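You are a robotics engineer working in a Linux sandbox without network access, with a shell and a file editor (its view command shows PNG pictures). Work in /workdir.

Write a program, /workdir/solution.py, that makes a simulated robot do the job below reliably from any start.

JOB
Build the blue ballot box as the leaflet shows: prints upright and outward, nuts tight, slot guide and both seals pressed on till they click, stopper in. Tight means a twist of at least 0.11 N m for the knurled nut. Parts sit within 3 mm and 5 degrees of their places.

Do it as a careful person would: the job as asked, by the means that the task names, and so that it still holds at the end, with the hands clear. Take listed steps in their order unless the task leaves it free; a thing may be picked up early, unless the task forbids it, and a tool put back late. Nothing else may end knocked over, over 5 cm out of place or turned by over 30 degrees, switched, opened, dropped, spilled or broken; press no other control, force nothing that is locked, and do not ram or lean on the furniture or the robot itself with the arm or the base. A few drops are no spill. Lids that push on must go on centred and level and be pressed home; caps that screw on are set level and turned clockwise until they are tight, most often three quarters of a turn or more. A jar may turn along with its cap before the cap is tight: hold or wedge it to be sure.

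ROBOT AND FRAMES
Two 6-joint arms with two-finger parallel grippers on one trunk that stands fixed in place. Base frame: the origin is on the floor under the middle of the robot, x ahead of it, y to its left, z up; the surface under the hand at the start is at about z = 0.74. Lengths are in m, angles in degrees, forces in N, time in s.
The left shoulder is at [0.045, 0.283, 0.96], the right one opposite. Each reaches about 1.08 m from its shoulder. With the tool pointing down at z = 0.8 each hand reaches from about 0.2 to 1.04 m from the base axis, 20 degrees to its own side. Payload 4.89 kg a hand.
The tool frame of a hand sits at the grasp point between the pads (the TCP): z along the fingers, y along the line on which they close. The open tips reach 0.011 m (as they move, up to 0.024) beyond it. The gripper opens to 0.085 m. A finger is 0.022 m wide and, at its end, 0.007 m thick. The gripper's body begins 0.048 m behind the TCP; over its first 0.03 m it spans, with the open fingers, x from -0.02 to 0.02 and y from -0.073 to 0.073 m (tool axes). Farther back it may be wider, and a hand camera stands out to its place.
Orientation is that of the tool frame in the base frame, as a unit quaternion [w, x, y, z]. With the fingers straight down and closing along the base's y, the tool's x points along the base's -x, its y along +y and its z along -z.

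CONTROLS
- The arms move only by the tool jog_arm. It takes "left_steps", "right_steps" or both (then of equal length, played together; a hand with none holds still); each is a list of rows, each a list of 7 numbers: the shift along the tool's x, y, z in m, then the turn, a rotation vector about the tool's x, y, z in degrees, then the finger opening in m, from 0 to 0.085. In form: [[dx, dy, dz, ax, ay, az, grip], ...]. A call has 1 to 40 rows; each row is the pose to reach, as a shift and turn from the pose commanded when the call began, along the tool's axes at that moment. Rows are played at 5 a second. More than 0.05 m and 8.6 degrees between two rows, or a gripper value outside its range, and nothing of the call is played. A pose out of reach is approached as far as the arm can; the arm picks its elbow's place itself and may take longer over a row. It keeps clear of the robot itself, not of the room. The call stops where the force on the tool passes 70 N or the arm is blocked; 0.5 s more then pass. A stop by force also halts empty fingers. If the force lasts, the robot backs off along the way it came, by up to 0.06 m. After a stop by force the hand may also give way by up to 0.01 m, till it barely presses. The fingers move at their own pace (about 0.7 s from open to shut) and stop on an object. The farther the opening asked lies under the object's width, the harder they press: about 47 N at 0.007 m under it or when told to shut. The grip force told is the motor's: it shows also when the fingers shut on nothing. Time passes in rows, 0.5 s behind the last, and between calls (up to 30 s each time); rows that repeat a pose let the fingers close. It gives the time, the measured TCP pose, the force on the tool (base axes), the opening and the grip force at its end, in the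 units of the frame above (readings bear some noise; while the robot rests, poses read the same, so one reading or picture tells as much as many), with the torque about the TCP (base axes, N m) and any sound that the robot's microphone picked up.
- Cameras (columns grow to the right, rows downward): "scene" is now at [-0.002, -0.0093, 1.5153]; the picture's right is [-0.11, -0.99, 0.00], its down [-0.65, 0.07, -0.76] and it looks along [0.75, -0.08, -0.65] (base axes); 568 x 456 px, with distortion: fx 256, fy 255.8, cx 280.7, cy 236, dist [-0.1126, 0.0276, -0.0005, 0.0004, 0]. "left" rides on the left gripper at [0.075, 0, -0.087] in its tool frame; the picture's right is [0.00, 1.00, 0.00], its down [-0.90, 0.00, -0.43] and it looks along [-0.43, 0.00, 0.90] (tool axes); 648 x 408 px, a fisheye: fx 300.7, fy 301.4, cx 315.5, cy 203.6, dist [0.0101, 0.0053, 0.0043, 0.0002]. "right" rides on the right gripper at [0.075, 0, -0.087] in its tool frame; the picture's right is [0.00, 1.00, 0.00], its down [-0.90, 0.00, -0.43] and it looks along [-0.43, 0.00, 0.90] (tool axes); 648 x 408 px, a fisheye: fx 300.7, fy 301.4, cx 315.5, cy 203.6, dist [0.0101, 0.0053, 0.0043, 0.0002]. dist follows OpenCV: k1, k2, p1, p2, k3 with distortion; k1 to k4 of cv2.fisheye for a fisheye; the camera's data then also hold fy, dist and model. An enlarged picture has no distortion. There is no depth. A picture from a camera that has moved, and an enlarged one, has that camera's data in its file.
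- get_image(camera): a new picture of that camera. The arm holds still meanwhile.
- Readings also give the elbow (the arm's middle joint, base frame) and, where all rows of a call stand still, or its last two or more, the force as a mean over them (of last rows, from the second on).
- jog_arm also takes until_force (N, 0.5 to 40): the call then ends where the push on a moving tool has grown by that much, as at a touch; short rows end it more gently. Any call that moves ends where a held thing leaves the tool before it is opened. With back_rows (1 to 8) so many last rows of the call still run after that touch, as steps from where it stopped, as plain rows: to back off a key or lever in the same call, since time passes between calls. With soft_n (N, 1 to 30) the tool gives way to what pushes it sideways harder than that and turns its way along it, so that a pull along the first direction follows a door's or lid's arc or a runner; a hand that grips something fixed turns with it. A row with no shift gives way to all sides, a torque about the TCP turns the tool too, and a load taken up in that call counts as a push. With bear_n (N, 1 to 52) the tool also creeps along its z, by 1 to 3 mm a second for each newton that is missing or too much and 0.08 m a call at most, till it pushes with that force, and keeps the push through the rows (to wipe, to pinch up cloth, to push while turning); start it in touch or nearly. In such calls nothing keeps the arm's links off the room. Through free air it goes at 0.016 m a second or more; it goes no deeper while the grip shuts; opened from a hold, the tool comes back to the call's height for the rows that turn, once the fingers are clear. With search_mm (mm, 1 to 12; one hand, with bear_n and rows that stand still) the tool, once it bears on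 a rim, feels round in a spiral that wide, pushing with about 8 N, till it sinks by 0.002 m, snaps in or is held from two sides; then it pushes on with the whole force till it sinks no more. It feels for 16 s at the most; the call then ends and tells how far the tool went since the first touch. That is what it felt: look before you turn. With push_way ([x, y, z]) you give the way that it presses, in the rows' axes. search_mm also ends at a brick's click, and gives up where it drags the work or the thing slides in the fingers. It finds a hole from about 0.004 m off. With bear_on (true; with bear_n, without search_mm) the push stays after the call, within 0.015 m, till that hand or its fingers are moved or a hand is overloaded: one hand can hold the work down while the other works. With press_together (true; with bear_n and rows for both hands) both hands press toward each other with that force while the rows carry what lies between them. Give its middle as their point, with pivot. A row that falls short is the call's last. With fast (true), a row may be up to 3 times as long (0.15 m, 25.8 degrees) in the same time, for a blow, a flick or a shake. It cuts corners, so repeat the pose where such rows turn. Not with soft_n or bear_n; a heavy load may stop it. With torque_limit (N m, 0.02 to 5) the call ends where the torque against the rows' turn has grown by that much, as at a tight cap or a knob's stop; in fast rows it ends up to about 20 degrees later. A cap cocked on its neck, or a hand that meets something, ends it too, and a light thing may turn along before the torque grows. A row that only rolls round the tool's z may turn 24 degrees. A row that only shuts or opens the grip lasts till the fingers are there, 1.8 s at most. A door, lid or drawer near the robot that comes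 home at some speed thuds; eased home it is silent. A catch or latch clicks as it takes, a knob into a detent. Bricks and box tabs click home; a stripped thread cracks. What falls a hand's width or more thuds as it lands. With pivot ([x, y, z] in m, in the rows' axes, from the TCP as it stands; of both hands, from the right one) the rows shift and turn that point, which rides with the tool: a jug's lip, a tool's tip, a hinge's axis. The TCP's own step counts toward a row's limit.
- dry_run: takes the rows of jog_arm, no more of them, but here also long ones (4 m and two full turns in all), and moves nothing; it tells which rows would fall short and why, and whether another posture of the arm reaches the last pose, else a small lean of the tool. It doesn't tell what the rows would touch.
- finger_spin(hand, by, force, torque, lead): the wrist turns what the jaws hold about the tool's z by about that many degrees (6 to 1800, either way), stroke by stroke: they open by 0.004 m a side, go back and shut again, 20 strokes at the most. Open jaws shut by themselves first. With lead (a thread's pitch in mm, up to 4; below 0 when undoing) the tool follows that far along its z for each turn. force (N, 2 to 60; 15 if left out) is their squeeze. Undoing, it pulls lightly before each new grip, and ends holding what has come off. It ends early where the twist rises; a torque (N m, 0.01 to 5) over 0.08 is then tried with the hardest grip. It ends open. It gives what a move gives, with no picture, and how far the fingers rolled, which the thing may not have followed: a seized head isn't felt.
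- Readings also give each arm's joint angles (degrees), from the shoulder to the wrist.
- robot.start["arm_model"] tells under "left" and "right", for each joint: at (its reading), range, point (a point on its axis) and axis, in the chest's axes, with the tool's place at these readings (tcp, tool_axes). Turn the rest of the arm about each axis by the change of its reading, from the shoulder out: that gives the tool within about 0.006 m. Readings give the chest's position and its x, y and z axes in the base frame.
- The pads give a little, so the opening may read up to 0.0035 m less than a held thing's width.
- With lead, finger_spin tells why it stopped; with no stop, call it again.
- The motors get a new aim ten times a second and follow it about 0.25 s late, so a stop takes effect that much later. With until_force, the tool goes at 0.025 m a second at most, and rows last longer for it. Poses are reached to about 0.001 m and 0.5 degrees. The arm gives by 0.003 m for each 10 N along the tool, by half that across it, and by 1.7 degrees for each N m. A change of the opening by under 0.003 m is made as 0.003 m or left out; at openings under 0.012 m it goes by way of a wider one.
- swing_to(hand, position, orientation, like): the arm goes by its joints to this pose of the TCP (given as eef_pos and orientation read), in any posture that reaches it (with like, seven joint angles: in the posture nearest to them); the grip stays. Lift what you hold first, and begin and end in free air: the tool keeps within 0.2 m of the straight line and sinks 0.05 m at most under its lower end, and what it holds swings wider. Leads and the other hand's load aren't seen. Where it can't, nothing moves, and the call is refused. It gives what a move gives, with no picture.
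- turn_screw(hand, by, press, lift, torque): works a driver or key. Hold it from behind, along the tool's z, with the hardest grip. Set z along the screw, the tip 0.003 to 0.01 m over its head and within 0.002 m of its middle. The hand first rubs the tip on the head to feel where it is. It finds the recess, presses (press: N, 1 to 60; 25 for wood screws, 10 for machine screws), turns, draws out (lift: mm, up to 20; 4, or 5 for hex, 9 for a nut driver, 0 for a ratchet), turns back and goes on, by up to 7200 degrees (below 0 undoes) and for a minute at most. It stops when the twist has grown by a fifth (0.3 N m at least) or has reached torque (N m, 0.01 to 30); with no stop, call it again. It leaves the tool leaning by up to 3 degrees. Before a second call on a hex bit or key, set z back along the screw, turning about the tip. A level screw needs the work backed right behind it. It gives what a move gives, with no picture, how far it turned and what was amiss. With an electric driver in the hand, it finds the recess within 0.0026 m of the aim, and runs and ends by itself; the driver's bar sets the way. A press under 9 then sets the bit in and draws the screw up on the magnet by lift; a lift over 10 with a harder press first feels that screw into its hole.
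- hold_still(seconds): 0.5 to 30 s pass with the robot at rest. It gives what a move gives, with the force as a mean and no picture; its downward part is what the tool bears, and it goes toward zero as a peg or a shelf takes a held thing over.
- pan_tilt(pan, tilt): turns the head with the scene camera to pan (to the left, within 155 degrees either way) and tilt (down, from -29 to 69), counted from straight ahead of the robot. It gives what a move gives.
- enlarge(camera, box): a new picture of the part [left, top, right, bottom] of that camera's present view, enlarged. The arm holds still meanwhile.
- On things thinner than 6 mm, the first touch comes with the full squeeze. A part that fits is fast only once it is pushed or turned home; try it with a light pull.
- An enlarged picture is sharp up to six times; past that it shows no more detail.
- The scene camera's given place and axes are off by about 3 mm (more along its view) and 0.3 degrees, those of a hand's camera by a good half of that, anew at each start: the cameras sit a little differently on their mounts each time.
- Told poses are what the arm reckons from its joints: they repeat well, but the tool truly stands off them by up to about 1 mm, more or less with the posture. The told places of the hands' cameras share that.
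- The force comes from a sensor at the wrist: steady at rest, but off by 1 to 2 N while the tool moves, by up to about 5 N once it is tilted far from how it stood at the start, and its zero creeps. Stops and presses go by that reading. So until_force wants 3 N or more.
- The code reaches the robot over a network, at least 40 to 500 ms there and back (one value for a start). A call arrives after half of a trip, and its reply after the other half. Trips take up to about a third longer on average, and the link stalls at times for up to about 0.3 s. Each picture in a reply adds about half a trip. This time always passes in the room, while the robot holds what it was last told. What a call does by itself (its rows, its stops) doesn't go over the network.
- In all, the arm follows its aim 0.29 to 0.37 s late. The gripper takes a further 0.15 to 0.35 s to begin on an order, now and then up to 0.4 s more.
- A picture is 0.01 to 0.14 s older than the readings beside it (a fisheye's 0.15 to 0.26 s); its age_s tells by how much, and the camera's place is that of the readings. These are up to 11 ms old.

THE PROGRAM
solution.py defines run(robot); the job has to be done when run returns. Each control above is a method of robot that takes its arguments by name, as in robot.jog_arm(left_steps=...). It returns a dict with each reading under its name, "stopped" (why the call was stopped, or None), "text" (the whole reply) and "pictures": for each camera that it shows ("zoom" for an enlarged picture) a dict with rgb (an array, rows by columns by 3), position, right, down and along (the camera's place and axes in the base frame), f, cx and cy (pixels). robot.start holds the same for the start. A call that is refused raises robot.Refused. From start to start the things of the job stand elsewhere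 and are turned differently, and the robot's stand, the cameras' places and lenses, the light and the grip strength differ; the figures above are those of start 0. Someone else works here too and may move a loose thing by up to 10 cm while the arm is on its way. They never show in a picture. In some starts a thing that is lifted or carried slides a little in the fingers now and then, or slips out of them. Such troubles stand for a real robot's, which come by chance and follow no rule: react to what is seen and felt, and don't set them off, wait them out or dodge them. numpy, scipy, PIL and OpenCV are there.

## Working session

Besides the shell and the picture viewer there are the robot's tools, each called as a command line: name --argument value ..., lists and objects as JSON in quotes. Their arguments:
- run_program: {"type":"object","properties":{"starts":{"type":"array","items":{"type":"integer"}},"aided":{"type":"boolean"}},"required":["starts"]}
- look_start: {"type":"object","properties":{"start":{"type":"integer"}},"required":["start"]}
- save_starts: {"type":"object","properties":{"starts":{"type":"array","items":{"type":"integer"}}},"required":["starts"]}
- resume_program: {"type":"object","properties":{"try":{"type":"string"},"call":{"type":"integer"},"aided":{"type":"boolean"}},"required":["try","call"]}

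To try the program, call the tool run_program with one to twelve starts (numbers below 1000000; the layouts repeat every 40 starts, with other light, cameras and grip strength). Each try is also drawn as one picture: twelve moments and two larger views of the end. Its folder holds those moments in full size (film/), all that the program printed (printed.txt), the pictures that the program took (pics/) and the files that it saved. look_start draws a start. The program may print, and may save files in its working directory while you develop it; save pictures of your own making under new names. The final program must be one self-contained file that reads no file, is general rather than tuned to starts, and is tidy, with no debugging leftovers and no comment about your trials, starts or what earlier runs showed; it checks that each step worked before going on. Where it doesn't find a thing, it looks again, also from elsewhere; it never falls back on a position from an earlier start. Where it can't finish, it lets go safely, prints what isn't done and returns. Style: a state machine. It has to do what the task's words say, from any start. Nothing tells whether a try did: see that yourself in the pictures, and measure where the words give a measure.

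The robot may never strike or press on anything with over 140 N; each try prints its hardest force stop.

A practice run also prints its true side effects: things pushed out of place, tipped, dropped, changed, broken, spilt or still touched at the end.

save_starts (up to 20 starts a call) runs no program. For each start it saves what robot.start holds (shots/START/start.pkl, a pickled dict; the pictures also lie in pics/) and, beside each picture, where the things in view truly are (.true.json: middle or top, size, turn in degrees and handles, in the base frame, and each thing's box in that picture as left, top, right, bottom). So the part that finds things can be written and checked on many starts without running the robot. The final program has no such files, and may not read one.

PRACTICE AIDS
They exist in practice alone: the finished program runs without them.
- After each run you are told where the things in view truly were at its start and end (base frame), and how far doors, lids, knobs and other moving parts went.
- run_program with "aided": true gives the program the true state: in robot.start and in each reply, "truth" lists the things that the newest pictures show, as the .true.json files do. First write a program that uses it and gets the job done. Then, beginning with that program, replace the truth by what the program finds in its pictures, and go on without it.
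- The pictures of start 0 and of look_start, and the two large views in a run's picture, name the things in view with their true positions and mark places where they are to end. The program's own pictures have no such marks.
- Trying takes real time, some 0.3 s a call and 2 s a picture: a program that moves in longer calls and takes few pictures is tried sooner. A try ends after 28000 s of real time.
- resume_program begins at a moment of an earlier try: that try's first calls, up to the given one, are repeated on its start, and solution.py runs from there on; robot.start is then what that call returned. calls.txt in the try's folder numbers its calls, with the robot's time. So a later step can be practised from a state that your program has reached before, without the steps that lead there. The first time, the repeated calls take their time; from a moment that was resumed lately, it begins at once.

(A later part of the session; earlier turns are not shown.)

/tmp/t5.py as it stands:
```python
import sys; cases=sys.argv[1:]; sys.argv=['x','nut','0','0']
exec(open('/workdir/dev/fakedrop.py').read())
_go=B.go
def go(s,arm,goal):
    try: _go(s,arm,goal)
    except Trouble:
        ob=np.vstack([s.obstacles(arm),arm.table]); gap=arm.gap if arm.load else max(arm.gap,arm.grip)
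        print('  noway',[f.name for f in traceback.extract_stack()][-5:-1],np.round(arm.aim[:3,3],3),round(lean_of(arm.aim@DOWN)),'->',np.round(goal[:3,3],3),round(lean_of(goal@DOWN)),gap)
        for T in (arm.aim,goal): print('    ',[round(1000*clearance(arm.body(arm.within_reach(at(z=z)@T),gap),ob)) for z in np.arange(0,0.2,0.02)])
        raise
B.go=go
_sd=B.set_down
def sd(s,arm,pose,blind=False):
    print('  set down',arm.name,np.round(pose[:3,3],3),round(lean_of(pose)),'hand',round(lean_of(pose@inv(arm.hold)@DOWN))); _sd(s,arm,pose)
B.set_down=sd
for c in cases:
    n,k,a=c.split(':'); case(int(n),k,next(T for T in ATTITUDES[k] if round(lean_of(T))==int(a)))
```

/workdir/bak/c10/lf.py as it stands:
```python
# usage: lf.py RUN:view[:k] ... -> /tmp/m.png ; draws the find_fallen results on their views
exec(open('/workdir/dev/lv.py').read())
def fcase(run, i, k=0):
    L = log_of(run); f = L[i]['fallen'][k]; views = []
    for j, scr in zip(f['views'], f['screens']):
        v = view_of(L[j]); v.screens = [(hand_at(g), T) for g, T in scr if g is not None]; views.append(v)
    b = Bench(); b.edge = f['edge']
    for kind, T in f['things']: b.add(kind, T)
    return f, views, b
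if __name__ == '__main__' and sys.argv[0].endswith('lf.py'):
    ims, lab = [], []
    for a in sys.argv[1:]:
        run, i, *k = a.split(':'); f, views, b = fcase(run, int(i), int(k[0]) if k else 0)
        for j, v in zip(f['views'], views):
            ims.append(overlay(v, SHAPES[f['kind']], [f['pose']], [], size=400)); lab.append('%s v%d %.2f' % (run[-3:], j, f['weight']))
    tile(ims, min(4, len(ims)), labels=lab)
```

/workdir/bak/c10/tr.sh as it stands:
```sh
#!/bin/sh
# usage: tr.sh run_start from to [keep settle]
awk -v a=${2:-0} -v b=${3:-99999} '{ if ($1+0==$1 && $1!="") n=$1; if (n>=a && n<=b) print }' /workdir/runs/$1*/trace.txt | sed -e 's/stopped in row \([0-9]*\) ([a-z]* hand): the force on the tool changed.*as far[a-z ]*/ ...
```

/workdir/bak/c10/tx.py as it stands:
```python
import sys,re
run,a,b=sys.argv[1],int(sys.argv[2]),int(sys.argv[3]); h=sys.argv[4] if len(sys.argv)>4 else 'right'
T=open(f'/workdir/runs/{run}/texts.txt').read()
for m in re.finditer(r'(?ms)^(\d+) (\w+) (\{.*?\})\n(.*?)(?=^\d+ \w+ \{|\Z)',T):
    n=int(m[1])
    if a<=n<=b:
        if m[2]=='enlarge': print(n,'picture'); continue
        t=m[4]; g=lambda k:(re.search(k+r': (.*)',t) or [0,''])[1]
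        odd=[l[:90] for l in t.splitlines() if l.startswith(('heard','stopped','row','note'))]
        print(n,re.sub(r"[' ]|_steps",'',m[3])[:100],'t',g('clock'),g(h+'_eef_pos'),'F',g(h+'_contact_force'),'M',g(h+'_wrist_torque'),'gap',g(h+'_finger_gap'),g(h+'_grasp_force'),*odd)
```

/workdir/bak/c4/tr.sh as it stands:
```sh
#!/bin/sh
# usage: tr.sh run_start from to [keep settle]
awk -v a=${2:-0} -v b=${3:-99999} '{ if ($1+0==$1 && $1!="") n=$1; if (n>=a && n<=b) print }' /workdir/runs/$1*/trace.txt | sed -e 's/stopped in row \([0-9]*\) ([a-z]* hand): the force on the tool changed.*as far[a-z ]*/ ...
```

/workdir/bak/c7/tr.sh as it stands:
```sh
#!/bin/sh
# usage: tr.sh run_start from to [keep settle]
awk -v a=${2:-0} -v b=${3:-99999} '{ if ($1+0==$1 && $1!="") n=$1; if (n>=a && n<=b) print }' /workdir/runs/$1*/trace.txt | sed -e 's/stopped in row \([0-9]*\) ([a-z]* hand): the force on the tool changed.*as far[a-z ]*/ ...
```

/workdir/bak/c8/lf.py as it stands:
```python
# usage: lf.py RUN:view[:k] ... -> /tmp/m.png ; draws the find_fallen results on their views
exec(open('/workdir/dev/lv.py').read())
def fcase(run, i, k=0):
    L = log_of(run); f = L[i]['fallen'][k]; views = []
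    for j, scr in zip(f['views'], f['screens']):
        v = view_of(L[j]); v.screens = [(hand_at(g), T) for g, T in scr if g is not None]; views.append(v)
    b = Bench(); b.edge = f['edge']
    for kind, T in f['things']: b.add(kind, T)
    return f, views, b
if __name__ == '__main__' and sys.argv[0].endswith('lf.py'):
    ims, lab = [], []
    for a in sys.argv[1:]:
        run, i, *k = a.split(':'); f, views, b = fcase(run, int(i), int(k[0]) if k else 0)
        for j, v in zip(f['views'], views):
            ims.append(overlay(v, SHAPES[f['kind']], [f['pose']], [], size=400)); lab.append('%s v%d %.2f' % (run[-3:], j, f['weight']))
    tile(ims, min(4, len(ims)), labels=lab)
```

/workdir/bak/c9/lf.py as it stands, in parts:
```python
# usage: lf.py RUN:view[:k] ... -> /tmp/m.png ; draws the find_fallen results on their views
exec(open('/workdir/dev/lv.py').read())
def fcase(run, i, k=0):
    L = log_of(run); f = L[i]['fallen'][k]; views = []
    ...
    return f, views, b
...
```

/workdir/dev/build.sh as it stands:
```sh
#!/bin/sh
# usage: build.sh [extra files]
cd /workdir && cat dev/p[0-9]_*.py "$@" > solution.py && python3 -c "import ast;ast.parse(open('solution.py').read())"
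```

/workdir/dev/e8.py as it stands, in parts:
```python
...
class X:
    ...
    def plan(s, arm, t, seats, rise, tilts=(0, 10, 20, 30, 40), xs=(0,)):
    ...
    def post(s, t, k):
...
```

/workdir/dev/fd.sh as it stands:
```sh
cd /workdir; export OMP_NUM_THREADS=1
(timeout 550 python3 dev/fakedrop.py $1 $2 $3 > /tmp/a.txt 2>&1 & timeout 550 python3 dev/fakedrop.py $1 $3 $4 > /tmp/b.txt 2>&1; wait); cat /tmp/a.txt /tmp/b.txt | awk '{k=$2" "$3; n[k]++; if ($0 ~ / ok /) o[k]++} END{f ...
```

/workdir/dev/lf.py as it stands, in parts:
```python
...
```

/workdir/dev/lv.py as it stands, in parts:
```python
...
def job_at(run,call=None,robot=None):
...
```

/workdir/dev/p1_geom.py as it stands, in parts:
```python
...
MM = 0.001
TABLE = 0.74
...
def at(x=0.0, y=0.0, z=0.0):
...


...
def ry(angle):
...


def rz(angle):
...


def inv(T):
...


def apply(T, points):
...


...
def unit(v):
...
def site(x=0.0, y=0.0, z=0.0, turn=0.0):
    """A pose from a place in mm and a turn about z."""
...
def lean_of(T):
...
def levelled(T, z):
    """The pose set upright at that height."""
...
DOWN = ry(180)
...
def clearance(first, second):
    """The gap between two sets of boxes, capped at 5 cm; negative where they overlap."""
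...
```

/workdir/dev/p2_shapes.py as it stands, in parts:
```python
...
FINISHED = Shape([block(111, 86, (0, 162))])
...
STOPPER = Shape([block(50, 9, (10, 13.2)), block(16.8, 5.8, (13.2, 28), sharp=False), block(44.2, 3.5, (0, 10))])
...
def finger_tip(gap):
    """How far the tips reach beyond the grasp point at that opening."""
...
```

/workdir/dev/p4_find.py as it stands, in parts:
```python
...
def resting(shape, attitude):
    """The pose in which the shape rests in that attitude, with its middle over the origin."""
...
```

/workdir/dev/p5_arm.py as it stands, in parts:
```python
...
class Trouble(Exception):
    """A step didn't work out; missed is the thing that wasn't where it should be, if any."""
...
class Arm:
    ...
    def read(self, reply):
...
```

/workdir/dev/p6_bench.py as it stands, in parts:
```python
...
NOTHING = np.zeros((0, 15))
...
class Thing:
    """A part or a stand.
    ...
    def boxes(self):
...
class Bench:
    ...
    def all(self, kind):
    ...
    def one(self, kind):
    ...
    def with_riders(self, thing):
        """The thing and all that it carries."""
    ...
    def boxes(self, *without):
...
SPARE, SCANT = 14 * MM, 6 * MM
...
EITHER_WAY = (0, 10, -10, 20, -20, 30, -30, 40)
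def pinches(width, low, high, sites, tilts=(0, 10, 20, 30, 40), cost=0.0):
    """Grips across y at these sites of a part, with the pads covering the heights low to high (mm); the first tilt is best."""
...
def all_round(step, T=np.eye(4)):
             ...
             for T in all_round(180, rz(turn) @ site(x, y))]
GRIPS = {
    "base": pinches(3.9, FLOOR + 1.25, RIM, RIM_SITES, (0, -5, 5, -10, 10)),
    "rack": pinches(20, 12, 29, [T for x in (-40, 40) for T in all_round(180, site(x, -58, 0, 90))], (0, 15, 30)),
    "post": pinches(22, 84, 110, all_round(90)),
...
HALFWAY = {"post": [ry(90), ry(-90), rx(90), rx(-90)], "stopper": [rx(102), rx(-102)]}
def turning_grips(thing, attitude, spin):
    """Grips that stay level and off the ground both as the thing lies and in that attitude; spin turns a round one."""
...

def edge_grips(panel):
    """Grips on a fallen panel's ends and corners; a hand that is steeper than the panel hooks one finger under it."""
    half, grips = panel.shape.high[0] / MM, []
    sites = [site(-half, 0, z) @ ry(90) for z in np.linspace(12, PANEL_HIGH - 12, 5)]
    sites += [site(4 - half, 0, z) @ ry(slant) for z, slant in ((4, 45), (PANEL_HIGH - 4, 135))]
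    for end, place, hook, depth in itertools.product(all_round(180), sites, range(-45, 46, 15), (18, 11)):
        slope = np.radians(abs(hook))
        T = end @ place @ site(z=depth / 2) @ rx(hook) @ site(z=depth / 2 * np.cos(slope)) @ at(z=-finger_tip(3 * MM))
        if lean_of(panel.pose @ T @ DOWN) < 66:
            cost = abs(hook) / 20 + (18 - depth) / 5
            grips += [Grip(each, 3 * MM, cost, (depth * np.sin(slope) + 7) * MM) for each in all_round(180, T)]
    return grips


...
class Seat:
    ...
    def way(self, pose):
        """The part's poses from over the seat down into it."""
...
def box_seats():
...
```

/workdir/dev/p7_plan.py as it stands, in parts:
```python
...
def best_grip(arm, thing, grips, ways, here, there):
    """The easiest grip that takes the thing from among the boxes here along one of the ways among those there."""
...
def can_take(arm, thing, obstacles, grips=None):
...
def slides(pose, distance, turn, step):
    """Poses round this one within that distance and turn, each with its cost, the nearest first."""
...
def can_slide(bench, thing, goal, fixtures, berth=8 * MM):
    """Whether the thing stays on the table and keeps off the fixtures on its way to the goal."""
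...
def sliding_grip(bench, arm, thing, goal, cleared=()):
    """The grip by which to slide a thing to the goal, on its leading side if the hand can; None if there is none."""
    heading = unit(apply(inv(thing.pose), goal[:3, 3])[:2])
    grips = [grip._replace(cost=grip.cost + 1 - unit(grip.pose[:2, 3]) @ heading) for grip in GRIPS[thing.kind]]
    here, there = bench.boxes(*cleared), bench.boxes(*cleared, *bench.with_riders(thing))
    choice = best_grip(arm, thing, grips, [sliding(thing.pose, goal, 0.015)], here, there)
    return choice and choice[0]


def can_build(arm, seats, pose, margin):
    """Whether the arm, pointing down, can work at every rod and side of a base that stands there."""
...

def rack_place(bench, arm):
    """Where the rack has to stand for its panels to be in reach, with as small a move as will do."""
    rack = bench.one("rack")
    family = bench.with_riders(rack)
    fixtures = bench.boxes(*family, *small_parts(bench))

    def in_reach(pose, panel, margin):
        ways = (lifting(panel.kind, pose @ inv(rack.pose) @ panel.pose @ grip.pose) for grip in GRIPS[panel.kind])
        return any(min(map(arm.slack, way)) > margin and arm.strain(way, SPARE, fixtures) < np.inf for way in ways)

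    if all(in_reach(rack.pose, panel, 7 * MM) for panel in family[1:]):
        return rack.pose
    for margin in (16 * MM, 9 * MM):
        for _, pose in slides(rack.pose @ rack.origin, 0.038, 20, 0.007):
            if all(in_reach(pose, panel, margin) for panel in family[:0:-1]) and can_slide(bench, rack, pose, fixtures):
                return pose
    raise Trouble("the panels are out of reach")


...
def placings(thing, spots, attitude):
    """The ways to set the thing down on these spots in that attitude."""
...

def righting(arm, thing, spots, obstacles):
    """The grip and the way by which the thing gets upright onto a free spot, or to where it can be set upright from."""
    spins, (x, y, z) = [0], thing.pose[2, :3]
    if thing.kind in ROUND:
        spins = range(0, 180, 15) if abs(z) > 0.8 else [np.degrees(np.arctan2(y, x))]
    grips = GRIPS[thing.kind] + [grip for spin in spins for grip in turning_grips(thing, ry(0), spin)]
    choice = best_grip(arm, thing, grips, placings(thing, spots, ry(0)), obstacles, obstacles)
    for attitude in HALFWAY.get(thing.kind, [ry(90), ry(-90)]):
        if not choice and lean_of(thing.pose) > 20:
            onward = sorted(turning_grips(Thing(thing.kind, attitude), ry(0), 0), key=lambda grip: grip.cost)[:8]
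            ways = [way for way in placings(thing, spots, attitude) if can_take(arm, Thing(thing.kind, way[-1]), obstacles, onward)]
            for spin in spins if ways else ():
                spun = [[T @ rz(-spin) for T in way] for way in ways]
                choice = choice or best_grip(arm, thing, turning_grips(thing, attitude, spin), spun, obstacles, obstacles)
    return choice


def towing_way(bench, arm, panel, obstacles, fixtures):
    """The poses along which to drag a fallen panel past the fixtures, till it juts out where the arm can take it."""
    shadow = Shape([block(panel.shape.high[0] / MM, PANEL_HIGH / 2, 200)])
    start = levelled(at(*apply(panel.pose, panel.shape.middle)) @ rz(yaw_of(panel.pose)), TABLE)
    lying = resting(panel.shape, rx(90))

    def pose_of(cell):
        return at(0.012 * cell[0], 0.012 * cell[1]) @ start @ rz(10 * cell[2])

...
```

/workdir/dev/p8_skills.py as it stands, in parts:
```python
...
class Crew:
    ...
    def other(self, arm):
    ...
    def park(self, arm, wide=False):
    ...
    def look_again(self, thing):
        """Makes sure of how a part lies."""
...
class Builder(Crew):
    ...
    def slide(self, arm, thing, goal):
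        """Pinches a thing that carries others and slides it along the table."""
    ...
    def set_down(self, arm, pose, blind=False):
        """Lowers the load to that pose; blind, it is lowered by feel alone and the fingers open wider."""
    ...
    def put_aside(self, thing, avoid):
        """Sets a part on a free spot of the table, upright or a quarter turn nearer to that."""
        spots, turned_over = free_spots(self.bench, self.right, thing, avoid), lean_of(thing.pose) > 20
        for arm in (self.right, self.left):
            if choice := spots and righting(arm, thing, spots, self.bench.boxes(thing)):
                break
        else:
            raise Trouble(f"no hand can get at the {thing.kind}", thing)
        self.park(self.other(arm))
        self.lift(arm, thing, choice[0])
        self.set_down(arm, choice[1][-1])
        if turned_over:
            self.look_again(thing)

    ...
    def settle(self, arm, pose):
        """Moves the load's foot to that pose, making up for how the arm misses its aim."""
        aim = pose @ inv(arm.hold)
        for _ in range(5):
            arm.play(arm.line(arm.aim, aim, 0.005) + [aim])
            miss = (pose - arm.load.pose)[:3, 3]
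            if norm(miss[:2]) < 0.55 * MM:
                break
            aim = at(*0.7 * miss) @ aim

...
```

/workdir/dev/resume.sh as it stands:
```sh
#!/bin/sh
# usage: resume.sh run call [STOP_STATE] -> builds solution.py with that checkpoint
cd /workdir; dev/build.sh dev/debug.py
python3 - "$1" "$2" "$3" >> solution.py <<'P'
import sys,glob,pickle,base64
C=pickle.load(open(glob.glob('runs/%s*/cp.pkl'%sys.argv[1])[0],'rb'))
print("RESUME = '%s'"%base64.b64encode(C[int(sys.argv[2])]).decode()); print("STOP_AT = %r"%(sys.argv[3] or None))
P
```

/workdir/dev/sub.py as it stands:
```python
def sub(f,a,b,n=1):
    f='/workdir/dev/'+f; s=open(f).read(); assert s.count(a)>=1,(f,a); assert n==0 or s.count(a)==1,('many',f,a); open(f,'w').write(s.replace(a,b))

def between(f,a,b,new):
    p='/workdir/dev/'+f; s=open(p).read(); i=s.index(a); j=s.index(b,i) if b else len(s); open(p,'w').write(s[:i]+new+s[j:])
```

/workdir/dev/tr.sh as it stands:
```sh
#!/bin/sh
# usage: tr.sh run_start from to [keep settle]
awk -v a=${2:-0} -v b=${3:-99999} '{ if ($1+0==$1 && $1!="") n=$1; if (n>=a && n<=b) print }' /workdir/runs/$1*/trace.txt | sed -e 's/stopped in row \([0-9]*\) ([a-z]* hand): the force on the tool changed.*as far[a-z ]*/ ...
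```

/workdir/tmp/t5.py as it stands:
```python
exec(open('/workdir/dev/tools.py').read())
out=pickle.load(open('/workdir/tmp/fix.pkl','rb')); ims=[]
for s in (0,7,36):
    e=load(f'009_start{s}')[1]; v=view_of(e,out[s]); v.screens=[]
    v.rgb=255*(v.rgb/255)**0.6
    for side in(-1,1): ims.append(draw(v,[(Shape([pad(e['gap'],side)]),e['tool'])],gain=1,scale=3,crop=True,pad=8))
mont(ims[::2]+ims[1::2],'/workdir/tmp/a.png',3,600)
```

```bash
cd /workdir; sed -n 95,221p dev/p1_geom.py
```

```text
def levelled(T, z):
    """The pose set upright at that height."""
    return at(*T[:2, 3], z) @ rz(yaw_of(T))


def angle_between(A, B):
    return norm(rotvec_of(inv(A) @ B))


def apart(A, B):
    return norm(A[:3, 3] - B[:3, 3])


def wrap(angle, period=360.0):
    return (angle + period / 2) % period - period / 2


DOWN = ry(180)


def pointing(yaw, tilt=0.0):
    """A tool that points down, then swung by tilt away from its camera's side."""
    return rz(yaw) @ ry(-tilt) @ DOWN


# ---------------------------------------------------------------- solids

class Solid:
    """A convex body: its faces hide things, and its edges, if sharp, can be measured in pictures."""

    def __init__(self, points, sharp=True):
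        self.points, self.sharp = np.asarray(points, float), sharp
        hull = ConvexHull(self.points)
        normals = hull.equations[:, :3]
        edges = [(*np.delete(hull.simplices[i], k), i, j)
                 for i, near in enumerate(hull.neighbors) for k, j in enumerate(near)
                 if j > i and normals[i] @ normals[j] < 1 - 1e-7]
        a, b, i, j = np.array(edges).T
        self.a, self.b, self.n1, self.n2 = self.points[a], self.points[b], normals[i], normals[j]
        self.planes = np.unique(np.round(hull.equations, 7), axis=0)
        self.low, self.high = self.points.min(0), self.points.max(0)

    def edges(self, eye):
        """The ends of the outline's edges and the sharp creases seen from eye."""
        f1 = ((eye - self.a) * self.n1).sum(1) > 0
        f2 = ((eye - self.a) * self.n2).sum(1) > 0
        seen = (f1 != f2) | (f1 & f2 & ((self.n1 * self.n2).sum(1) < 0.8))
        return self.a[seen], self.b[seen]

    def hides(self, points, eye, grow):
        """Which sight lines from points to eye pass through the body grown by that much."""
        start = points @ self.planes[:, :3].T + self.planes[:, 3] - grow
        end = self.planes[:, :3] @ eye + self.planes[:, 3] - grow
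        rise = end - start
        cross = -start / np.where(np.abs(rise) < 1e-12, 1e-12, rise)
        enter = np.where(rise < 0, cross, 0).max(1).clip(0)
        leave = np.where(rise >= 0, cross, 1).min(1).clip(None, 1)
        return enter < leave


def block(x, y, z, sharp=True):
    """A box from ranges in mm; a single number means plus and minus that."""
    spans = [s if isinstance(s, tuple) else (-s, s) for s in (x, y, z)]
    return Solid(np.array(list(itertools.product(*spans))) * MM, sharp)


def circle(radius, z, x=0.0, y=0.0, sides=32):
    a = np.linspace(0, 2 * np.pi, sides + 1)
    return np.stack([x + radius * np.cos(a), y + radius * np.sin(a), np.full_like(a, z)], 1) * MM


def lathe(profile, x=0.0, y=0.0, sides=32):
    """A round body from (radius, height) pairs in mm."""
    return Solid(np.vstack([circle(r, z, x, y, sides)[1:] for r, z in profile]))


def rectangle(x, y, z):
    (x0, x1), (y0, y1) = [s if isinstance(s, tuple) else (-s, s) for s in (x, y)]
    return np.array([[x0, y0, z], [x1, y0, z], [x1, y1, z], [x0, y1, z], [x0, y0, z]]) * MM


class Shape:
    """A part's model: solids, and further lines that show on it, such as the rims of holes."""

    def __init__(self, solids, lines=(), bulk=None):
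        self.solids, self.lines = list(solids), list(lines)
        self.points = np.vstack([s.points for s in self.solids] + self.lines)
        self.low, self.high = self.points.min(0), self.points.max(0)
        self.middle = (self.low + self.high) / 2
        self.corners = np.array(list(itertools.product(*zip(self.low, self.high))))
        bulk = bulk or self.solids
        self.middles = np.array([(s.low + s.high) / 2 for s in bulk])
        self.halves = np.array([(s.high - s.low) / 2 for s in bulk])

    def moved(self, T):
        return Shape([Solid(apply(T, s.points), s.sharp) for s in self.solids], [apply(T, line) for line in self.lines])

    def boxes(self, pose):
        """Its bulk as rows of middle, half sizes and axes."""
        axes = np.tile(pose[:3, :3].T.ravel(), (len(self.middles), 1))
        return np.hstack([apply(pose, self.middles), self.halves, axes])


def extents(boxes):
    """How far boxes reach from their middles along the base frame's axes."""
    return np.abs(boxes[:, 6:].reshape(-1, 3, 3) * boxes[:, 3:6, None]).sum(1)


def clearance(first, second):
    """The gap between two sets of boxes, capped at 5 cm; negative where they overlap."""
    if not len(first) or not len(second):
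        return 0.05
    spread = np.abs(first[:, None, :3] - second[None, :, :3]) - extents(first)[:, None] - extents(second)[None]
    i, j = np.nonzero(spread.max(2) < 0.05)
    if not len(i):
        return 0.05
    a, b = first[i], second[j]
    A, B = a[:, 6:].reshape(-1, 3, 3), b[:, 6:].reshape(-1, 3, 3)
    crosses = np.cross(A[:, :, None], B[:, None]).reshape(-1, 9, 3)
    crosses = np.where(norm(crosses)[..., None] > 1e-3, unit(crosses), A[:, :1])
    axes = np.concatenate([A, B, crosses], 1)
    gaps = (np.abs(axes @ (b[:, :3] - a[:, :3])[..., None])
            - np.abs(axes @ A.transpose(0, 2, 1)) @ a[:, 3:6, None]
            - np.abs(axes @ B.transpose(0, 2, 1)) @ b[:, 3:6, None])
    return float(min(0.05, gaps.max(1).min()))
```

```bash
cd /workdir; export OMP_NUM_THREADS=1; cat > /tmp/s.py <<'E'
exec(open('/workdir/dev/sub.py').read())
sub('p7_plan.py','''            onward = sorted(turning_grips(Thing(thing.kind, attitude), ry(0), 0), key=lambda grip: grip.cost)[:8]
            ways = [way for way in placings(thing, spots, attitude) if can_take(arm, Thing(thing.kind, way[-1]), obstacles, onward)]
''','''            ways = stopovers(arm, thing, spots, attitude, obstacles)
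''')
sub('p7_plan.py','''def righting(''','''def stopovers(arm, thing, spots, attitude, obstacles):
    """The ways to set the thing down in that attitude so that it can be taken again and set upright."""
    def ends_well(grip):
        return any(can_take(arm, Thing(thing.kind, T), NOTHING, [grip]) for T in all_round(90, spots[0]))

    grips = sorted(turning_grips(Thing(thing.kind, attitude), ry(0), 0), key=lambda grip: grip.cost)
    onward = list(itertools.islice(filter(ends_well, grips), 8))
    return [way for way in placings(thing, spots, attitude) if can_take(arm, Thing(thing.kind, way[-1]), obstacles, onward)]


def righting(''')
E
python3 /tmp/s.py; dev/build.sh; python3 /tmp/t5.py 5:nut:180 8:nut:180 1:seal:90 26:nut:90; sh dev/fd.sh post,guide,stopper 0 3 6
```

```text
  set down right [ 0.761 -0.479  0.754] 90 hand 30
  set down right [ 0.761 -0.519  0.754] 90 hand 0
  set down right [ 0.608 -0.56   0.74 ] 0 hand 60
5 nut 180 [  58 -104    0] x 0.70 y -0.24 ok cpu 8 nut60 ASIDE:nut ASIDE:nut nut30 ASIDE:nut
  set down right [ 0.622 -0.438  0.754] 90 hand 30
  set down right [ 0.669 -0.44   0.74 ] 0 hand 45
8 nut 180 [  -9 -143    0] x 0.64 y -0.12 ok cpu 9 nut60 ASIDE:nut nut45 ASIDE:nut
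  set down right [ 0.677 -0.592  0.752] 90 hand 15
  set down right [ 0.681 -0.6    0.74 ] 0 hand 60
1 seal 90 [ 63 123   0] x 0.72 y -0.11 ok cpu 13 seal15 ASIDE:seal seal30 ASIDE:seal
  set down right [ 0.719 -0.554  0.754] 90 hand 15
  set down right [ 0.683 -0.68   0.74 ] 0 hand 45
26 nut 90 [  50 -143    0] x 0.68 y -0.08 ok cpu 7 nut15 ASIDE:nut nut45 ASIDE:nut
guide 180 6/6;guide 47 0/6;guide 90 6/6;post 82 6/6;post 90 6/6;stopper 102 2/6;stopper 180 0/6;stopper 61 5/6;
2 stopper 61 [-122  133    0] x 0.77 y -0.39 FAIL no hand can get at the stopper cpu 3
2 stopper 102 [-28 -77 124] x 0.91 y -0.21 FAIL no hand can get at the stopper cpu 2
3 stopper 102 [ 83 122   0] x 0.80 y 0.03 FAIL no hand can get at the stopper cpu 4
4 stopper 102 [296  84   0] x 0.93 y -0.42 FAIL no hand can get at the stopper cpu 3
5 stopper 102 [174 123   0] x 0.93 y -0.36 FAIL no hand can get at the stopper cpu 3
```

```bash
cd /workdir; export OMP_NUM_THREADS=1; cat > /tmp/s.py <<'E'
exec(open('/workdir/dev/sub.py').read())
sub('p6_bench.py','''def edge_grips(''','''def rough_grips(thing):
    """Grips from above across a part however it lies; it may turn in them."""
    grips, points = [], apply(thing.pose, thing.shape.points)
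    for T in all_round(15, levelled(thing.pose, points[:, 2].min())):
        low, high = np.percentile(apply(inv(T), points) / MM, (0, 100), 0)
        (x, y, _), width = (low + high) / 2, high[1] - low[1]
        if width * MM < 1.2 * np.median(thing.shape.high - thing.shape.low):
            for aside in (0, -6, 6):
                grips += pinches(width, 2.5, high[2], [inv(thing.pose) @ T @ site(x + aside, y)], EITHER_WAY, abs(aside) / 4)
    return grips + [grip._replace(cost=grip.cost + 1, spare=SCANT) for grip in grips]


def edge_grips(''')
sub('p7_plan.py','''def towing_way(''','''def removal(arm, thing, spots, obstacles):
    """The grip and the way by which a thing that can't be turned where it lies at least gets onto a free spot."""
    ways = stopovers(arm, thing, spots, thing.pose, obstacles) or placings(thing, spots, thing.pose)
    return best_grip(arm, thing, rough_grips(thing), ways, obstacles, obstacles)


def towing_way(''')
sub('p8_skills.py','''        for arm in (self.right, self.left):
            if choice := spots and righting(arm, thing, spots, self.bench.boxes(thing)):
''','''        for plan, arm in itertools.product((righting, removal), (self.right, self.left)):
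            if choice := spots and plan(arm, thing, spots, self.bench.boxes(thing)):
''')
sub('p8_skills.py','''        self.set_down(arm, choice[1][-1])
        if turned_over:
''','''        self.set_down(arm, choice[1][-1], blind=plan is removal)
        if turned_over or plan is removal:
''')
sub('p8_skills.py','''"""Sets a part on a free spot of the table, upright or a quarter turn nearer to that."""''','''"""Sets a part on a free spot of the table, upright or as much nearer to that as the hand can."""''')
E
python3 /tmp/s.py; dev/build.sh; sh dev/fd.sh stopper 0 6 12;  sh dev/fd.sh nut,seal 12 18 24
```

```text
stopper 102 10/12;stopper 180 0/12;stopper 61 12/12;
3 stopper 102 [ 83 122   0] x 0.80 y 0.03 FAIL no hand can get at the stopper cpu 6
8 stopper 102 [ 58 116   0] x 0.89 y -0.21 FAIL no hand can get at the stopper cpu 5
Still running in the background as job /tmp/bash_jobs.1000/b4296b1ac52a (pid 5735).
```

```bash
tail -n +4 /tmp/bash_jobs.1000/b4296b1ac52a/stdout; cat /tmp/bash_jobs.1000/b4296b1ac52a/stderr; nproc
```

```text
nut 0 11/11;nut 180 8/11;nut 59 11/11;nut 90 10/11;seal 0 11/11;seal 180 8/11;seal 90 10/11;
14 nut 180 [-86  92   0] x 0.90 y -0.07 FAIL no hand can get at the nut cpu 26
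14 seal 180 [-86  92   0] x 0.90 y -0.07 FAIL no hand can get at the seal cpu 28
17 nut 180 [-59 107   0] x 0.90 y -0.11 FAIL no hand can get at the nut cpu 43
17 seal 180 [-59 107   0] x 0.90 y -0.11 FAIL no hand can get at the seal cpu 43
20 nut 90 [-123   39    0] x 0.87 y -0.17 FAIL no hand can get at the nut cpu 38
20 seal 90 [-123   39    0] x 0.87 y -0.17 FAIL no hand can get at the seal cpu 41
21 nut 180 [ 82 114   0] x 0.92 y -0.20 FAIL no hand can get at the nut cpu 44
21 seal 180 [ 82 114   0] x 0.92 y -0.20 FAIL no hand can get at the seal cpu 42
2
```

```bash
cd /workdir; export OMP_NUM_THREADS=1; cat > /tmp/t6.py <<'E'
import sys; sys.argv=['x']; exec(open('/workdir/dev/lf.py').read())
for tilt in (30,40,50,-30,-40):
    g=pinches(22,25,45,[site(0,0)],(tilt,))[0]
    tip=finger_tip(0.022)/MM; tipo=finger_tip(0.036)/MM
    print(tilt,np.round(apply(g.pose,np.array([[-11,0,tip],[11,0,tip],[-11,0,tipo],[11,0,tipo],[0,0,-100]])*MM)[:,[0,2]]/MM,1).tolist())
E
python3 /tmp/t6.py
```

```text
30 [[17.6, 35.5], [-1.4, 24.5], [17.0, 36.5], [-2.0, 25.5], [-54.2, 137.8]]
40 [[19.3, 38.5], [2.4, 24.4], [18.5, 39.4], [1.6, 25.3], [-69.2, 126.8]]
50 [[21.5, 41.1], [7.4, 24.2], [20.6, 41.8], [6.5, 25.0], [-80.9, 112.7]]
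-30 [[1.4, 24.5], [-17.6, 35.5], [2.0, 25.5], [-17.0, 36.5], [54.2, 137.8]]
-40 [[-2.4, 24.4], [-19.3, 38.5], [-1.6, 25.3], [-18.5, 39.4], [69.2, 126.8]]
```

```bash
cd /workdir; export OMP_NUM_THREADS=1; cat > /tmp/s.py <<'E'
exec(open('/workdir/dev/sub.py').read())
sub('p6_bench.py','''GRIPS = {
''','''POST_SITES = [T @ site(-x - 23, side * y) for turn, x, y in ((0, 90, 65), (90, 65, 90)) for side in (-1, 1)
              for T in all_round(180, rz(turn))]
GRIPS = {
''')
sub('p6_bench.py','''    "rack": pinches(''','''    "frame": pinches(22, 25, 45, POST_SITES, (40, 30)),
    "rack": pinches(''')
sub('p7_plan.py','''    grips = [grip._replace(cost=grip.cost + 1 - unit(grip.pose[:2, 3]) @ heading) for grip in GRIPS[thing.kind]]
''','''    framed = sum(post.carrier is thing for post in bench.all("post")) == 4
    grips = [grip._replace(cost=grip.cost + 1 - unit(grip.pose[:2, 3]) @ heading)
             for grip in GRIPS["frame" if framed else thing.kind]]
''')
sub('p7_plan.py','''def rack_place(''','''def place_apart(bench, arm, thing):
    """Where to slide the box so that the hands have more room at a part beside it; None if that is no help."""
    base = bench.one("base")
    fixtures = bench.boxes(*bench.with_riders(base))

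    def room(pose):
        return clearance(FINISHED.boxes(pose), thing.boxes())

    if -0.01 < room(base.pose) < 0.045:
        for wanted in (0.048, room(base.pose) + 0.015):
            for _, pose in slides(base.pose, 0.13, 20, 0.012):
                if (room(pose) > wanted and can_build(arm, box_seats(), pose, 8 * MM)
                        and can_slide(bench, base, pose, fixtures, 4 * MM) and sliding_grip(bench, arm, base, pose)):
                    return pose
    return None


def rack_place(''')
sub('p8_skills.py','''        else:
            raise Trouble(f"no hand can get at the {thing.kind}", thing)
        self.park(self.other(arm))
''','''        else:
            if (goal := place_apart(self.bench, self.right, thing)) is None:
                raise Trouble(f"no hand can get at the {thing.kind}", thing)
            self.slide(self.right, self.bench.one("base"), goal)
            return self.look_again(thing)
        self.park(self.other(arm))
''')
E
python3 /tmp/s.py; dev/build.sh; (timeout 550 python3 /tmp/t5.py 14:nut:180 17:nut:180 20:nut:90 21:nut:180 3:stopper:102 > /tmp/a.txt 2>&1 &  timeout 550 python3 /tmp/t5.py 4:nut:0 5:nut:59 7:nut:59 8:nut:90 9:nut:90 11:nut:180 > /tmp/b.txt 2>&1; wait); cat /tmp/a.txt /tmp/b.txt | grep -v "set down"
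```

```text
14 nut 180 [-72 147   0] x 0.90 y -0.07 ok cpu 38 SLIDE:base(-48,0,5) base40 nut30 ASIDE:nut nut45 ASIDE:nut
17 nut 180 [-48 148   0] x 0.90 y -0.11 ok cpu 49 SLIDE:base(-36,0,5) base40 nut45 ASIDE:nut nut45 ASIDE:nut
20 nut 90 [-141   59    0] x 0.87 y -0.17 ok cpu 40 SLIDE:base(-12,24,0) base40 nut60 ASIDE:nut
21 nut 180 [ 89 149   0] x 0.92 y -0.20 ok cpu 80 SLIDE:base(-36,0,0) base40 ASIDE:nut nut30 ASIDE:nut nut45 ASIDE:nut
3 stopper 102 [ 99 154   0] x 0.80 y 0.03 FAIL the right hand can't get at the stopper cpu 14 SLIDE:base(0,-36,0) base40 ASIDE:stopper stopper30 ASIDE:stopper ASIDE:stopper ASIDE:stopper
4 nut 0 [ 66 146   0] x 0.91 y -0.21 ok cpu 17 SLIDE:base(-36,-12,-5) base40
5 nut 59 [ 64 149   0] x 0.92 y -0.25 ok cpu 43 SLIDE:base(-36,0,0) base40 ASIDE:nut
7 nut 59 [-10 147   0] x 0.93 y -0.16 ok cpu 50 SLIDE:base(-36,-24,0) base40 ASIDE:nut
8 nut 90 [-86 148   0] x 0.90 y -0.06 ok cpu 20 SLIDE:base(-36,0,5) base40 ASIDE:nut nut45 ASIDE:nut
9 nut 90 [  18 -146    0] x 0.90 y -0.17 ok cpu 53 SLIDE:base(-24,0,0) base40 nut15 ASIDE:nut nut30 ASIDE:nut
11 nut 180 [  70 -152    0] x 0.95 y -0.20 ok cpu 39 SLIDE:base(-36,0,0) base40 nut30 ASIDE:nut nut45 ASIDE:nut
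```

```bash
cd /workdir; export OMP_NUM_THREADS=1; timeout 550 python3 /tmp/t5.py 3:stopper:102; cat > /tmp/t6.py <<'E'
import sys; sys.argv=['x']; exec(open('/workdir/dev/lf.py').read())
job=job_at('036_start3013',436); B=job.builder; arm=B.right
for att in HALFWAY['stopper']:
    grips=sorted(turning_grips(Thing('stopper',att),ry(0),0),key=lambda g:g.cost)
    spot=at(0.75,-0.5,TABLE)
    for g in grips[:30]:
        print(round(lean_of(att@g.pose@DOWN)),round(lean_of(g.pose@DOWN)),round(g.cost,2),[int(can_take(arm,Thing('stopper',T),NOTHING,[g])) for T in all_round(90,spot)],[int(can_take(arm,Thing('stopper',T@resting(STOPPER,att)),NOTHING,[g])) for T in all_round(90,spot)])
    break
E
python3 /tmp/t6.py
```

```text
  set down right [ 0.924 -0.587  0.756] 102 hand 0
  set down right [ 0.8  -0.6   0.74] 0 hand 72
  set down right [ 0.84 -0.56  0.74] 0 hand 0
  set down right [ 0.92 -0.6   0.74] 0 hand 0
3 stopper 102 [ 99 154   0] x 0.80 y 0.03 FAIL the right hand can't get at the stopper cpu 14 SLIDE:base(0,-36,0) base40 ASIDE:stopper stopper30 ASIDE:stopper ASIDE:stopper ASIDE:stopper
60 42 3.54 [1, 1, 1, 0] [1, 0, 1, 1]
60 42 3.54 [1, 1, 1, 0] [0, 0, 0, 1]
30 72 4.52 [0, 1, 0, 0] [1, 1, 1, 1]
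30 72 4.52 [0, 1, 0, 0] [1, 1, 1, 1]
60 42 4.54 [1, 1, 1, 0] [1, 0, 1, 1]
60 42 4.54 [1, 1, 1, 0] [0, 0, 0, 1]
60 42 4.75 [1, 1, 1, 0] [1, 0, 1, 1]
60 42 4.75 [1, 1, 1, 0] [0, 0, 0, 1]
30 72 5.17 [0, 1, 0, 0] [1, 1, 1, 1]
30 72 5.17 [1, 1, 1, 0] [1, 1, 1, 1]
30 72 5.52 [0, 1, 0, 0] [1, 1, 1, 1]
30 72 5.52 [0, 1, 0, 0] [1, 1, 1, 1]
30 72 5.92 [0, 1, 0, 0] [1, 1, 1, 1]
30 72 5.92 [0, 1, 0, 0] [1, 1, 1, 1]
30 72 6.17 [0, 1, 0, 0] [1, 1, 1, 1]
30 72 6.17 [1, 1, 1, 0] [1, 1, 1, 1]
30 72 6.22 [0, 1, 0, 0] [1, 1, 1, 1]
30 72 6.22 [1, 1, 1, 0] [1, 1, 1, 1]
```

```bash
cd /workdir; export OMP_NUM_THREADS=1; python3 - <<'E'
exec(open('/workdir/dev/sub.py').read())
sub('p8_skills.py','''        for _ in range(5):
            things = sorted(''','''        for _ in range(7):
            things = sorted(''')
E
dev/resume.sh 036_start3013 436 GUIDE; cat >> solution.py <<'E'
_righting, _removal, _place_apart, SLID = righting, removal, place_apart, []
def righting(*a): return _righting(*a) if len(SLID) > 1 else None
def removal(*a):
    if SLID: SLID.append(1); return _removal(*a)
def place_apart(*a): SLID.append(1); return _place_apart(*a)
E
```

```text
(no output)
```

resume_program --try "036_start3013" --call 436

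```text
start 3013: the program ran to its end; ended at 1343 s after 49 calls; force stops 0; side effects: none; picture: runs/037_start3013/film.png
truly, at the start (base frame, m): ballot box base middle [0.838, -0.249, 0.816], turned -178.0 degrees; corner post middle [0.707, 0.08, 0.805], turned -89.0 degrees; corner post middle [0.707, 0.024, 0.805], turned -89.0 degrees; corner post middle [0.708, -0.032, 0.805], turned -89.0 degrees; corner post middle [0.709, -0.088, 0.805], turned -89.0 degrees; window panel middle [0.832, -0.038, 0.803], turned -76.0 degrees; window panel middle [0.867, -0.029, 0.803], turned -76.0 degrees; printed panel middle [0.902, -0.02, 0.803], turned -76.0 degrees; printed panel middle [0.937, -0.011, 0.803], turned -76.0 degrees; ballot box top plate middle [0.926, -0.574, 0.76], turned -96.0 degrees; slot stopper middle [0.728, -0.562, 0.754], turned 107.0 degrees; slot guide middle [0.794, -0.51, 0.749], turned -85.0 degrees; knurled nut middle [0.703, -0.704, 0.747], turned 56.0 degrees; red seal middle [0.71, -0.471, 0.748], turned -85.0 degrees; knurled nut middle [0.954, -0.397, 0.747], turned -97.0 degrees; red seal middle [0.762, -0.396, 0.748], turned 2.0 degrees
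truly, at the end (base frame, m): ballot box base middle [0.81, -0.253, 0.816], turned -166.0 degrees; corner post middle [0.914, -0.295, 0.805], turned -76.0 degrees; corner post middle [0.707, -0.212, 0.805], turned -77.0 degrees; corner post middle [0.739, -0.338, 0.805], turned -75.0 degrees; corner post middle [0.882, -0.169, 0.805], turned -76.0 degrees; window panel middle [0.898, -0.231, 0.805], turned -76.0 degrees; window panel middle [0.722, -0.275, 0.805], turned 104.0 degrees; printed panel middle [0.826, -0.316, 0.805], turned 14.0 degrees; printed panel middle [0.795, -0.19, 0.805], turned -166.0 degrees; ballot box top plate middle [0.811, -0.253, 0.88], turned 15.0 degrees; slot stopper middle [0.728, -0.562, 0.754], turned 107.0 degrees; slot guide middle [0.794, -0.51, 0.749], turned -85.0 degrees; red seal middle [0.693, -0.638, 0.748], turned 62.0 degrees; knurled nut middle [0.913, -0.294, 0.871], turned -91.0 degrees; knurled nut middle [0.707, -0.212, 0.871], turned 19.0 degrees; brown mailer right front ear middle [0.712, 0.521, 0.741], turned to -0.0 degrees (shut 90.0, open 0.0)
truly, parts that move: brown mailer right front ear turns from 90 (shut) to 0 (open) degrees: -0 at the start, -0 to -0 on the way, -0 at the end
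SEALS: <lambda>() got an unexpected keyword argument 'blind'
SEALS: the right hand has no free way
SEALS: the right hand has no free way
SEALS: the right hand has no free way
SEALS: the right hand has no free way
SEALS: the right hand has no free way
SEALS: the right hand has no free way
SEALS: the right hand has no free way
Not done: 2 x seal, 1 x guide, 1 x stopper
 485 1342.9 end wall 1706 cpu 103
```

```bash
cd /workdir; dev/tr.sh 037_start3013 436 470; python3 dev/tx.py 037_start3013 437 446
```

```text
 436 0.0 == RECOVER wall 1468 cpu 1
 440 1179.0 find_again seal
 440 1179.0 hunt seal [0.8324 -0.1485]
 442 1211.3 fallen seal ['v1'] hints 1 1.75 0.8330 -0.1480 0.7570 yaw -180.00 lean 179.90 cpu 1.4
 442 1211.3 inspect seal 0.8330 -0.1480 0.7570 yaw -180.00 lean 179.90
 448 1224.7 fallen seal ['v2', 'v3', 'v4'] hints 2 0.33 0.8324 -0.1475 0.7575 yaw -180.00 lean 179.77 cpu 4.3
 448 1224.7 inspect -> 0.8324 -0.1475 0.7575 yaw -180.00 lean 179.77
 448 1224.7 hunt -> 0.8324 -0.1475 0.7575 yaw -180.00 lean 179.77
 448 1224.7 == SEALS wall 1573 cpu 70
 448 1224.7 put_aside seal 0.8324 -0.1475 0.7575 yaw -180.00 lean 179.77
 448 1224.7 slide base [0. -12. 0.] [0. 0. -5.]
 448 1224.7 stand_by right base at 0.8139 -0.2497 0.7400 yaw 16.62 lean 0.00 tilt 40 spare 14
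 450 1238.7 see v5 base [0.67, 0.67] [0.3 -0.6 -0.3] [0. -0.1 -0.6]
 452 1247.0 pinch -> gap 0.0220
 456 1252.6 see v6 base [0.74, 0.68] [-2.8 2.6 -0.4] [-0. -0.1 1.1]
 456 1252.6 slide -> [-3. 7.6 0. ] [0. 0. 1.9]
 456 1252.6 inspect seal 0.8324 -0.1475 0.7575 yaw -180.00 lean 179.77
 464 1273.6 fallen seal ['v7', 'v8', 'v9'] hints 1 0.33 0.8313 -0.1473 0.7578 yaw -180.00 lean 179.96 cpu 3.9
 464 1273.6 inspect -> 0.8313 -0.1473 0.7578 yaw -180.00 lean 179.96
 464 1273.6 put_aside seal 0.8313 -0.1473 0.7578 yaw -180.00 lean 179.96
 464 1273.6 stand_by right seal at 0.8313 -0.1473 0.7578 yaw -180.00 lean 179.96 tilt 30 spare 14
 466 1294.4 see v10 seal [0.7, 0.7] [1. -0.7 -0.4] [-0.4 -0. 0. ]
 468 1301.5 pinch -> gap 0.0161
 469 1303.3 TROUBLE <lambda>() got an unexpected keyword argument 'blind' | put_aside < fetch < fit < fit_next < step
 469 1303.3 == RECOVER wall 1662 cpu 98
 470 1307.2 == SEALS wall 1666 cpu 98
 470 1307.2 TROUBLE the right hand has no free way | go < align < fit < fit_next < step
 470 1307.2 == RECOVER wall 1666 cpu 98
437 {right:(2,[0.0,0.0,0.0,0.0,0.0,0.0,0.085])} t 1174.9 [0.7429, -0.1463, 0.897] F [-0.3, -1.1, -0.5] M [0.13, -0.11, 0.11] gap 0.0851 0.1
438 {right:(6,[0.0,0.0,-0.07,0.0,0.0,0.0,0.085])} t 1177.0 [0.7077, -0.1459, 0.9576] F [-0.1, -0.9, -0.8] M [0.1, -0.08, 0.08] gap 0.0851 0.1
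439 {right:(6,[-0.0971,-0.1017,-0.0548,0.0,29.1679,0.0,0.085])} t 1179.0 [0.7637, -0.2478, 1.0534] F [-0.4, -0.6, -1.1] M [0.1, -0.08, -0.02] gap 0.0851 0.1
440 picture
441 {right:(5,[-0.0124,0.1012,0.0012,0.0,-1.1131,0.0,0.085])} t 1211.3 [0.7769, -0.1465, 1.0534] F [0.4, -0.9, -0.5] M [0.13, 0.01, -0.01] gap 0.0851 0.0
442 picture
443 {right:(10,[-0.0687,-0.0288,0.1362,-5.2699,12.6445,59.9057,0.085])} t 1216.2 [0.85, -0.176, 0.9193] F [-0.2, -1.0, -0.5] M [0.16, -0.06, -0.03] gap 0.0851 0.0
444 picture
445 {right:(14,[0.0475,-0.0001,0.0888,0.0,-42.0,-0.0,0.085])} t 1220.3 [0.8181, -0.1196, 0.8424] F [0.0, -1.3, -1.0] M [0.13, -0.06, 0.08] gap 0.0851 0.0
446 picture
```

```bash
cd /workdir; python3 dev/tx.py 037_start3013 449 456; export OMP_NUM_THREADS=1; python3 dev/lv.py 037_start3013:5 037_start3013:6
```

```text
449 {right:(15,[0.0847,-0.2115,0.0131,-9.5437,-9.9297,-13.6299,0.036])} t 1238.7 [0.6754, -0.3576, 0.8434] F [-0.2, -1.8, -0.7] M [0.2, -0.12, 0.17] gap 0.0363 0.1
450 picture
451 {right:(10,[0.0005,0.0006,0.0716,0.4071,0.0,0.4851,0.036]),until_force:6} t 1245.1 [0.7189, -0.3443, 0.7885] F [-0.5, -1.7, -0.1] M [0.16, -0.08, 0.18] gap 0.0363 0.1
452 {right:(2,[0.0,0.0,0.0,0.0,0.0,0.0,0.0])} t 1247.0 [0.719, -0.3453, 0.7886] F [0.5, -5.3, 0.3] M [0.32, -0.05, 0.28] gap 0.022 52.1
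453 {right:(3,[0.0069,-0.0008,-0.0057,3.1218,-0.011,3.6792,0.0]),until_force:25} t 1248.5 [0.7123, -0.3447, 0.7886] F [5.5, 3.2, -0.7] M [0.06, -0.19, 0.64] gap 0.0224 51.4
454 {right:(2,[0.0,0.0,0.0,-0.0,0.0,-0.0,0.0304])} t 1250.5 [0.7124, -0.3446, 0.7887] F [0.3, -1.5, -0.6] M [0.16, -0.05, 0.16] gap 0.0308 0.1
455 {right:(6,[-0.0,0.0,-0.07,-0.0,0.0,-0.0,0.0304])} t 1252.6 [0.6665, -0.3561, 0.8418] F [0.1, -1.4, -0.7] M [0.16, -0.07, 0.15] gap 0.0308 0.1
456 picture
```

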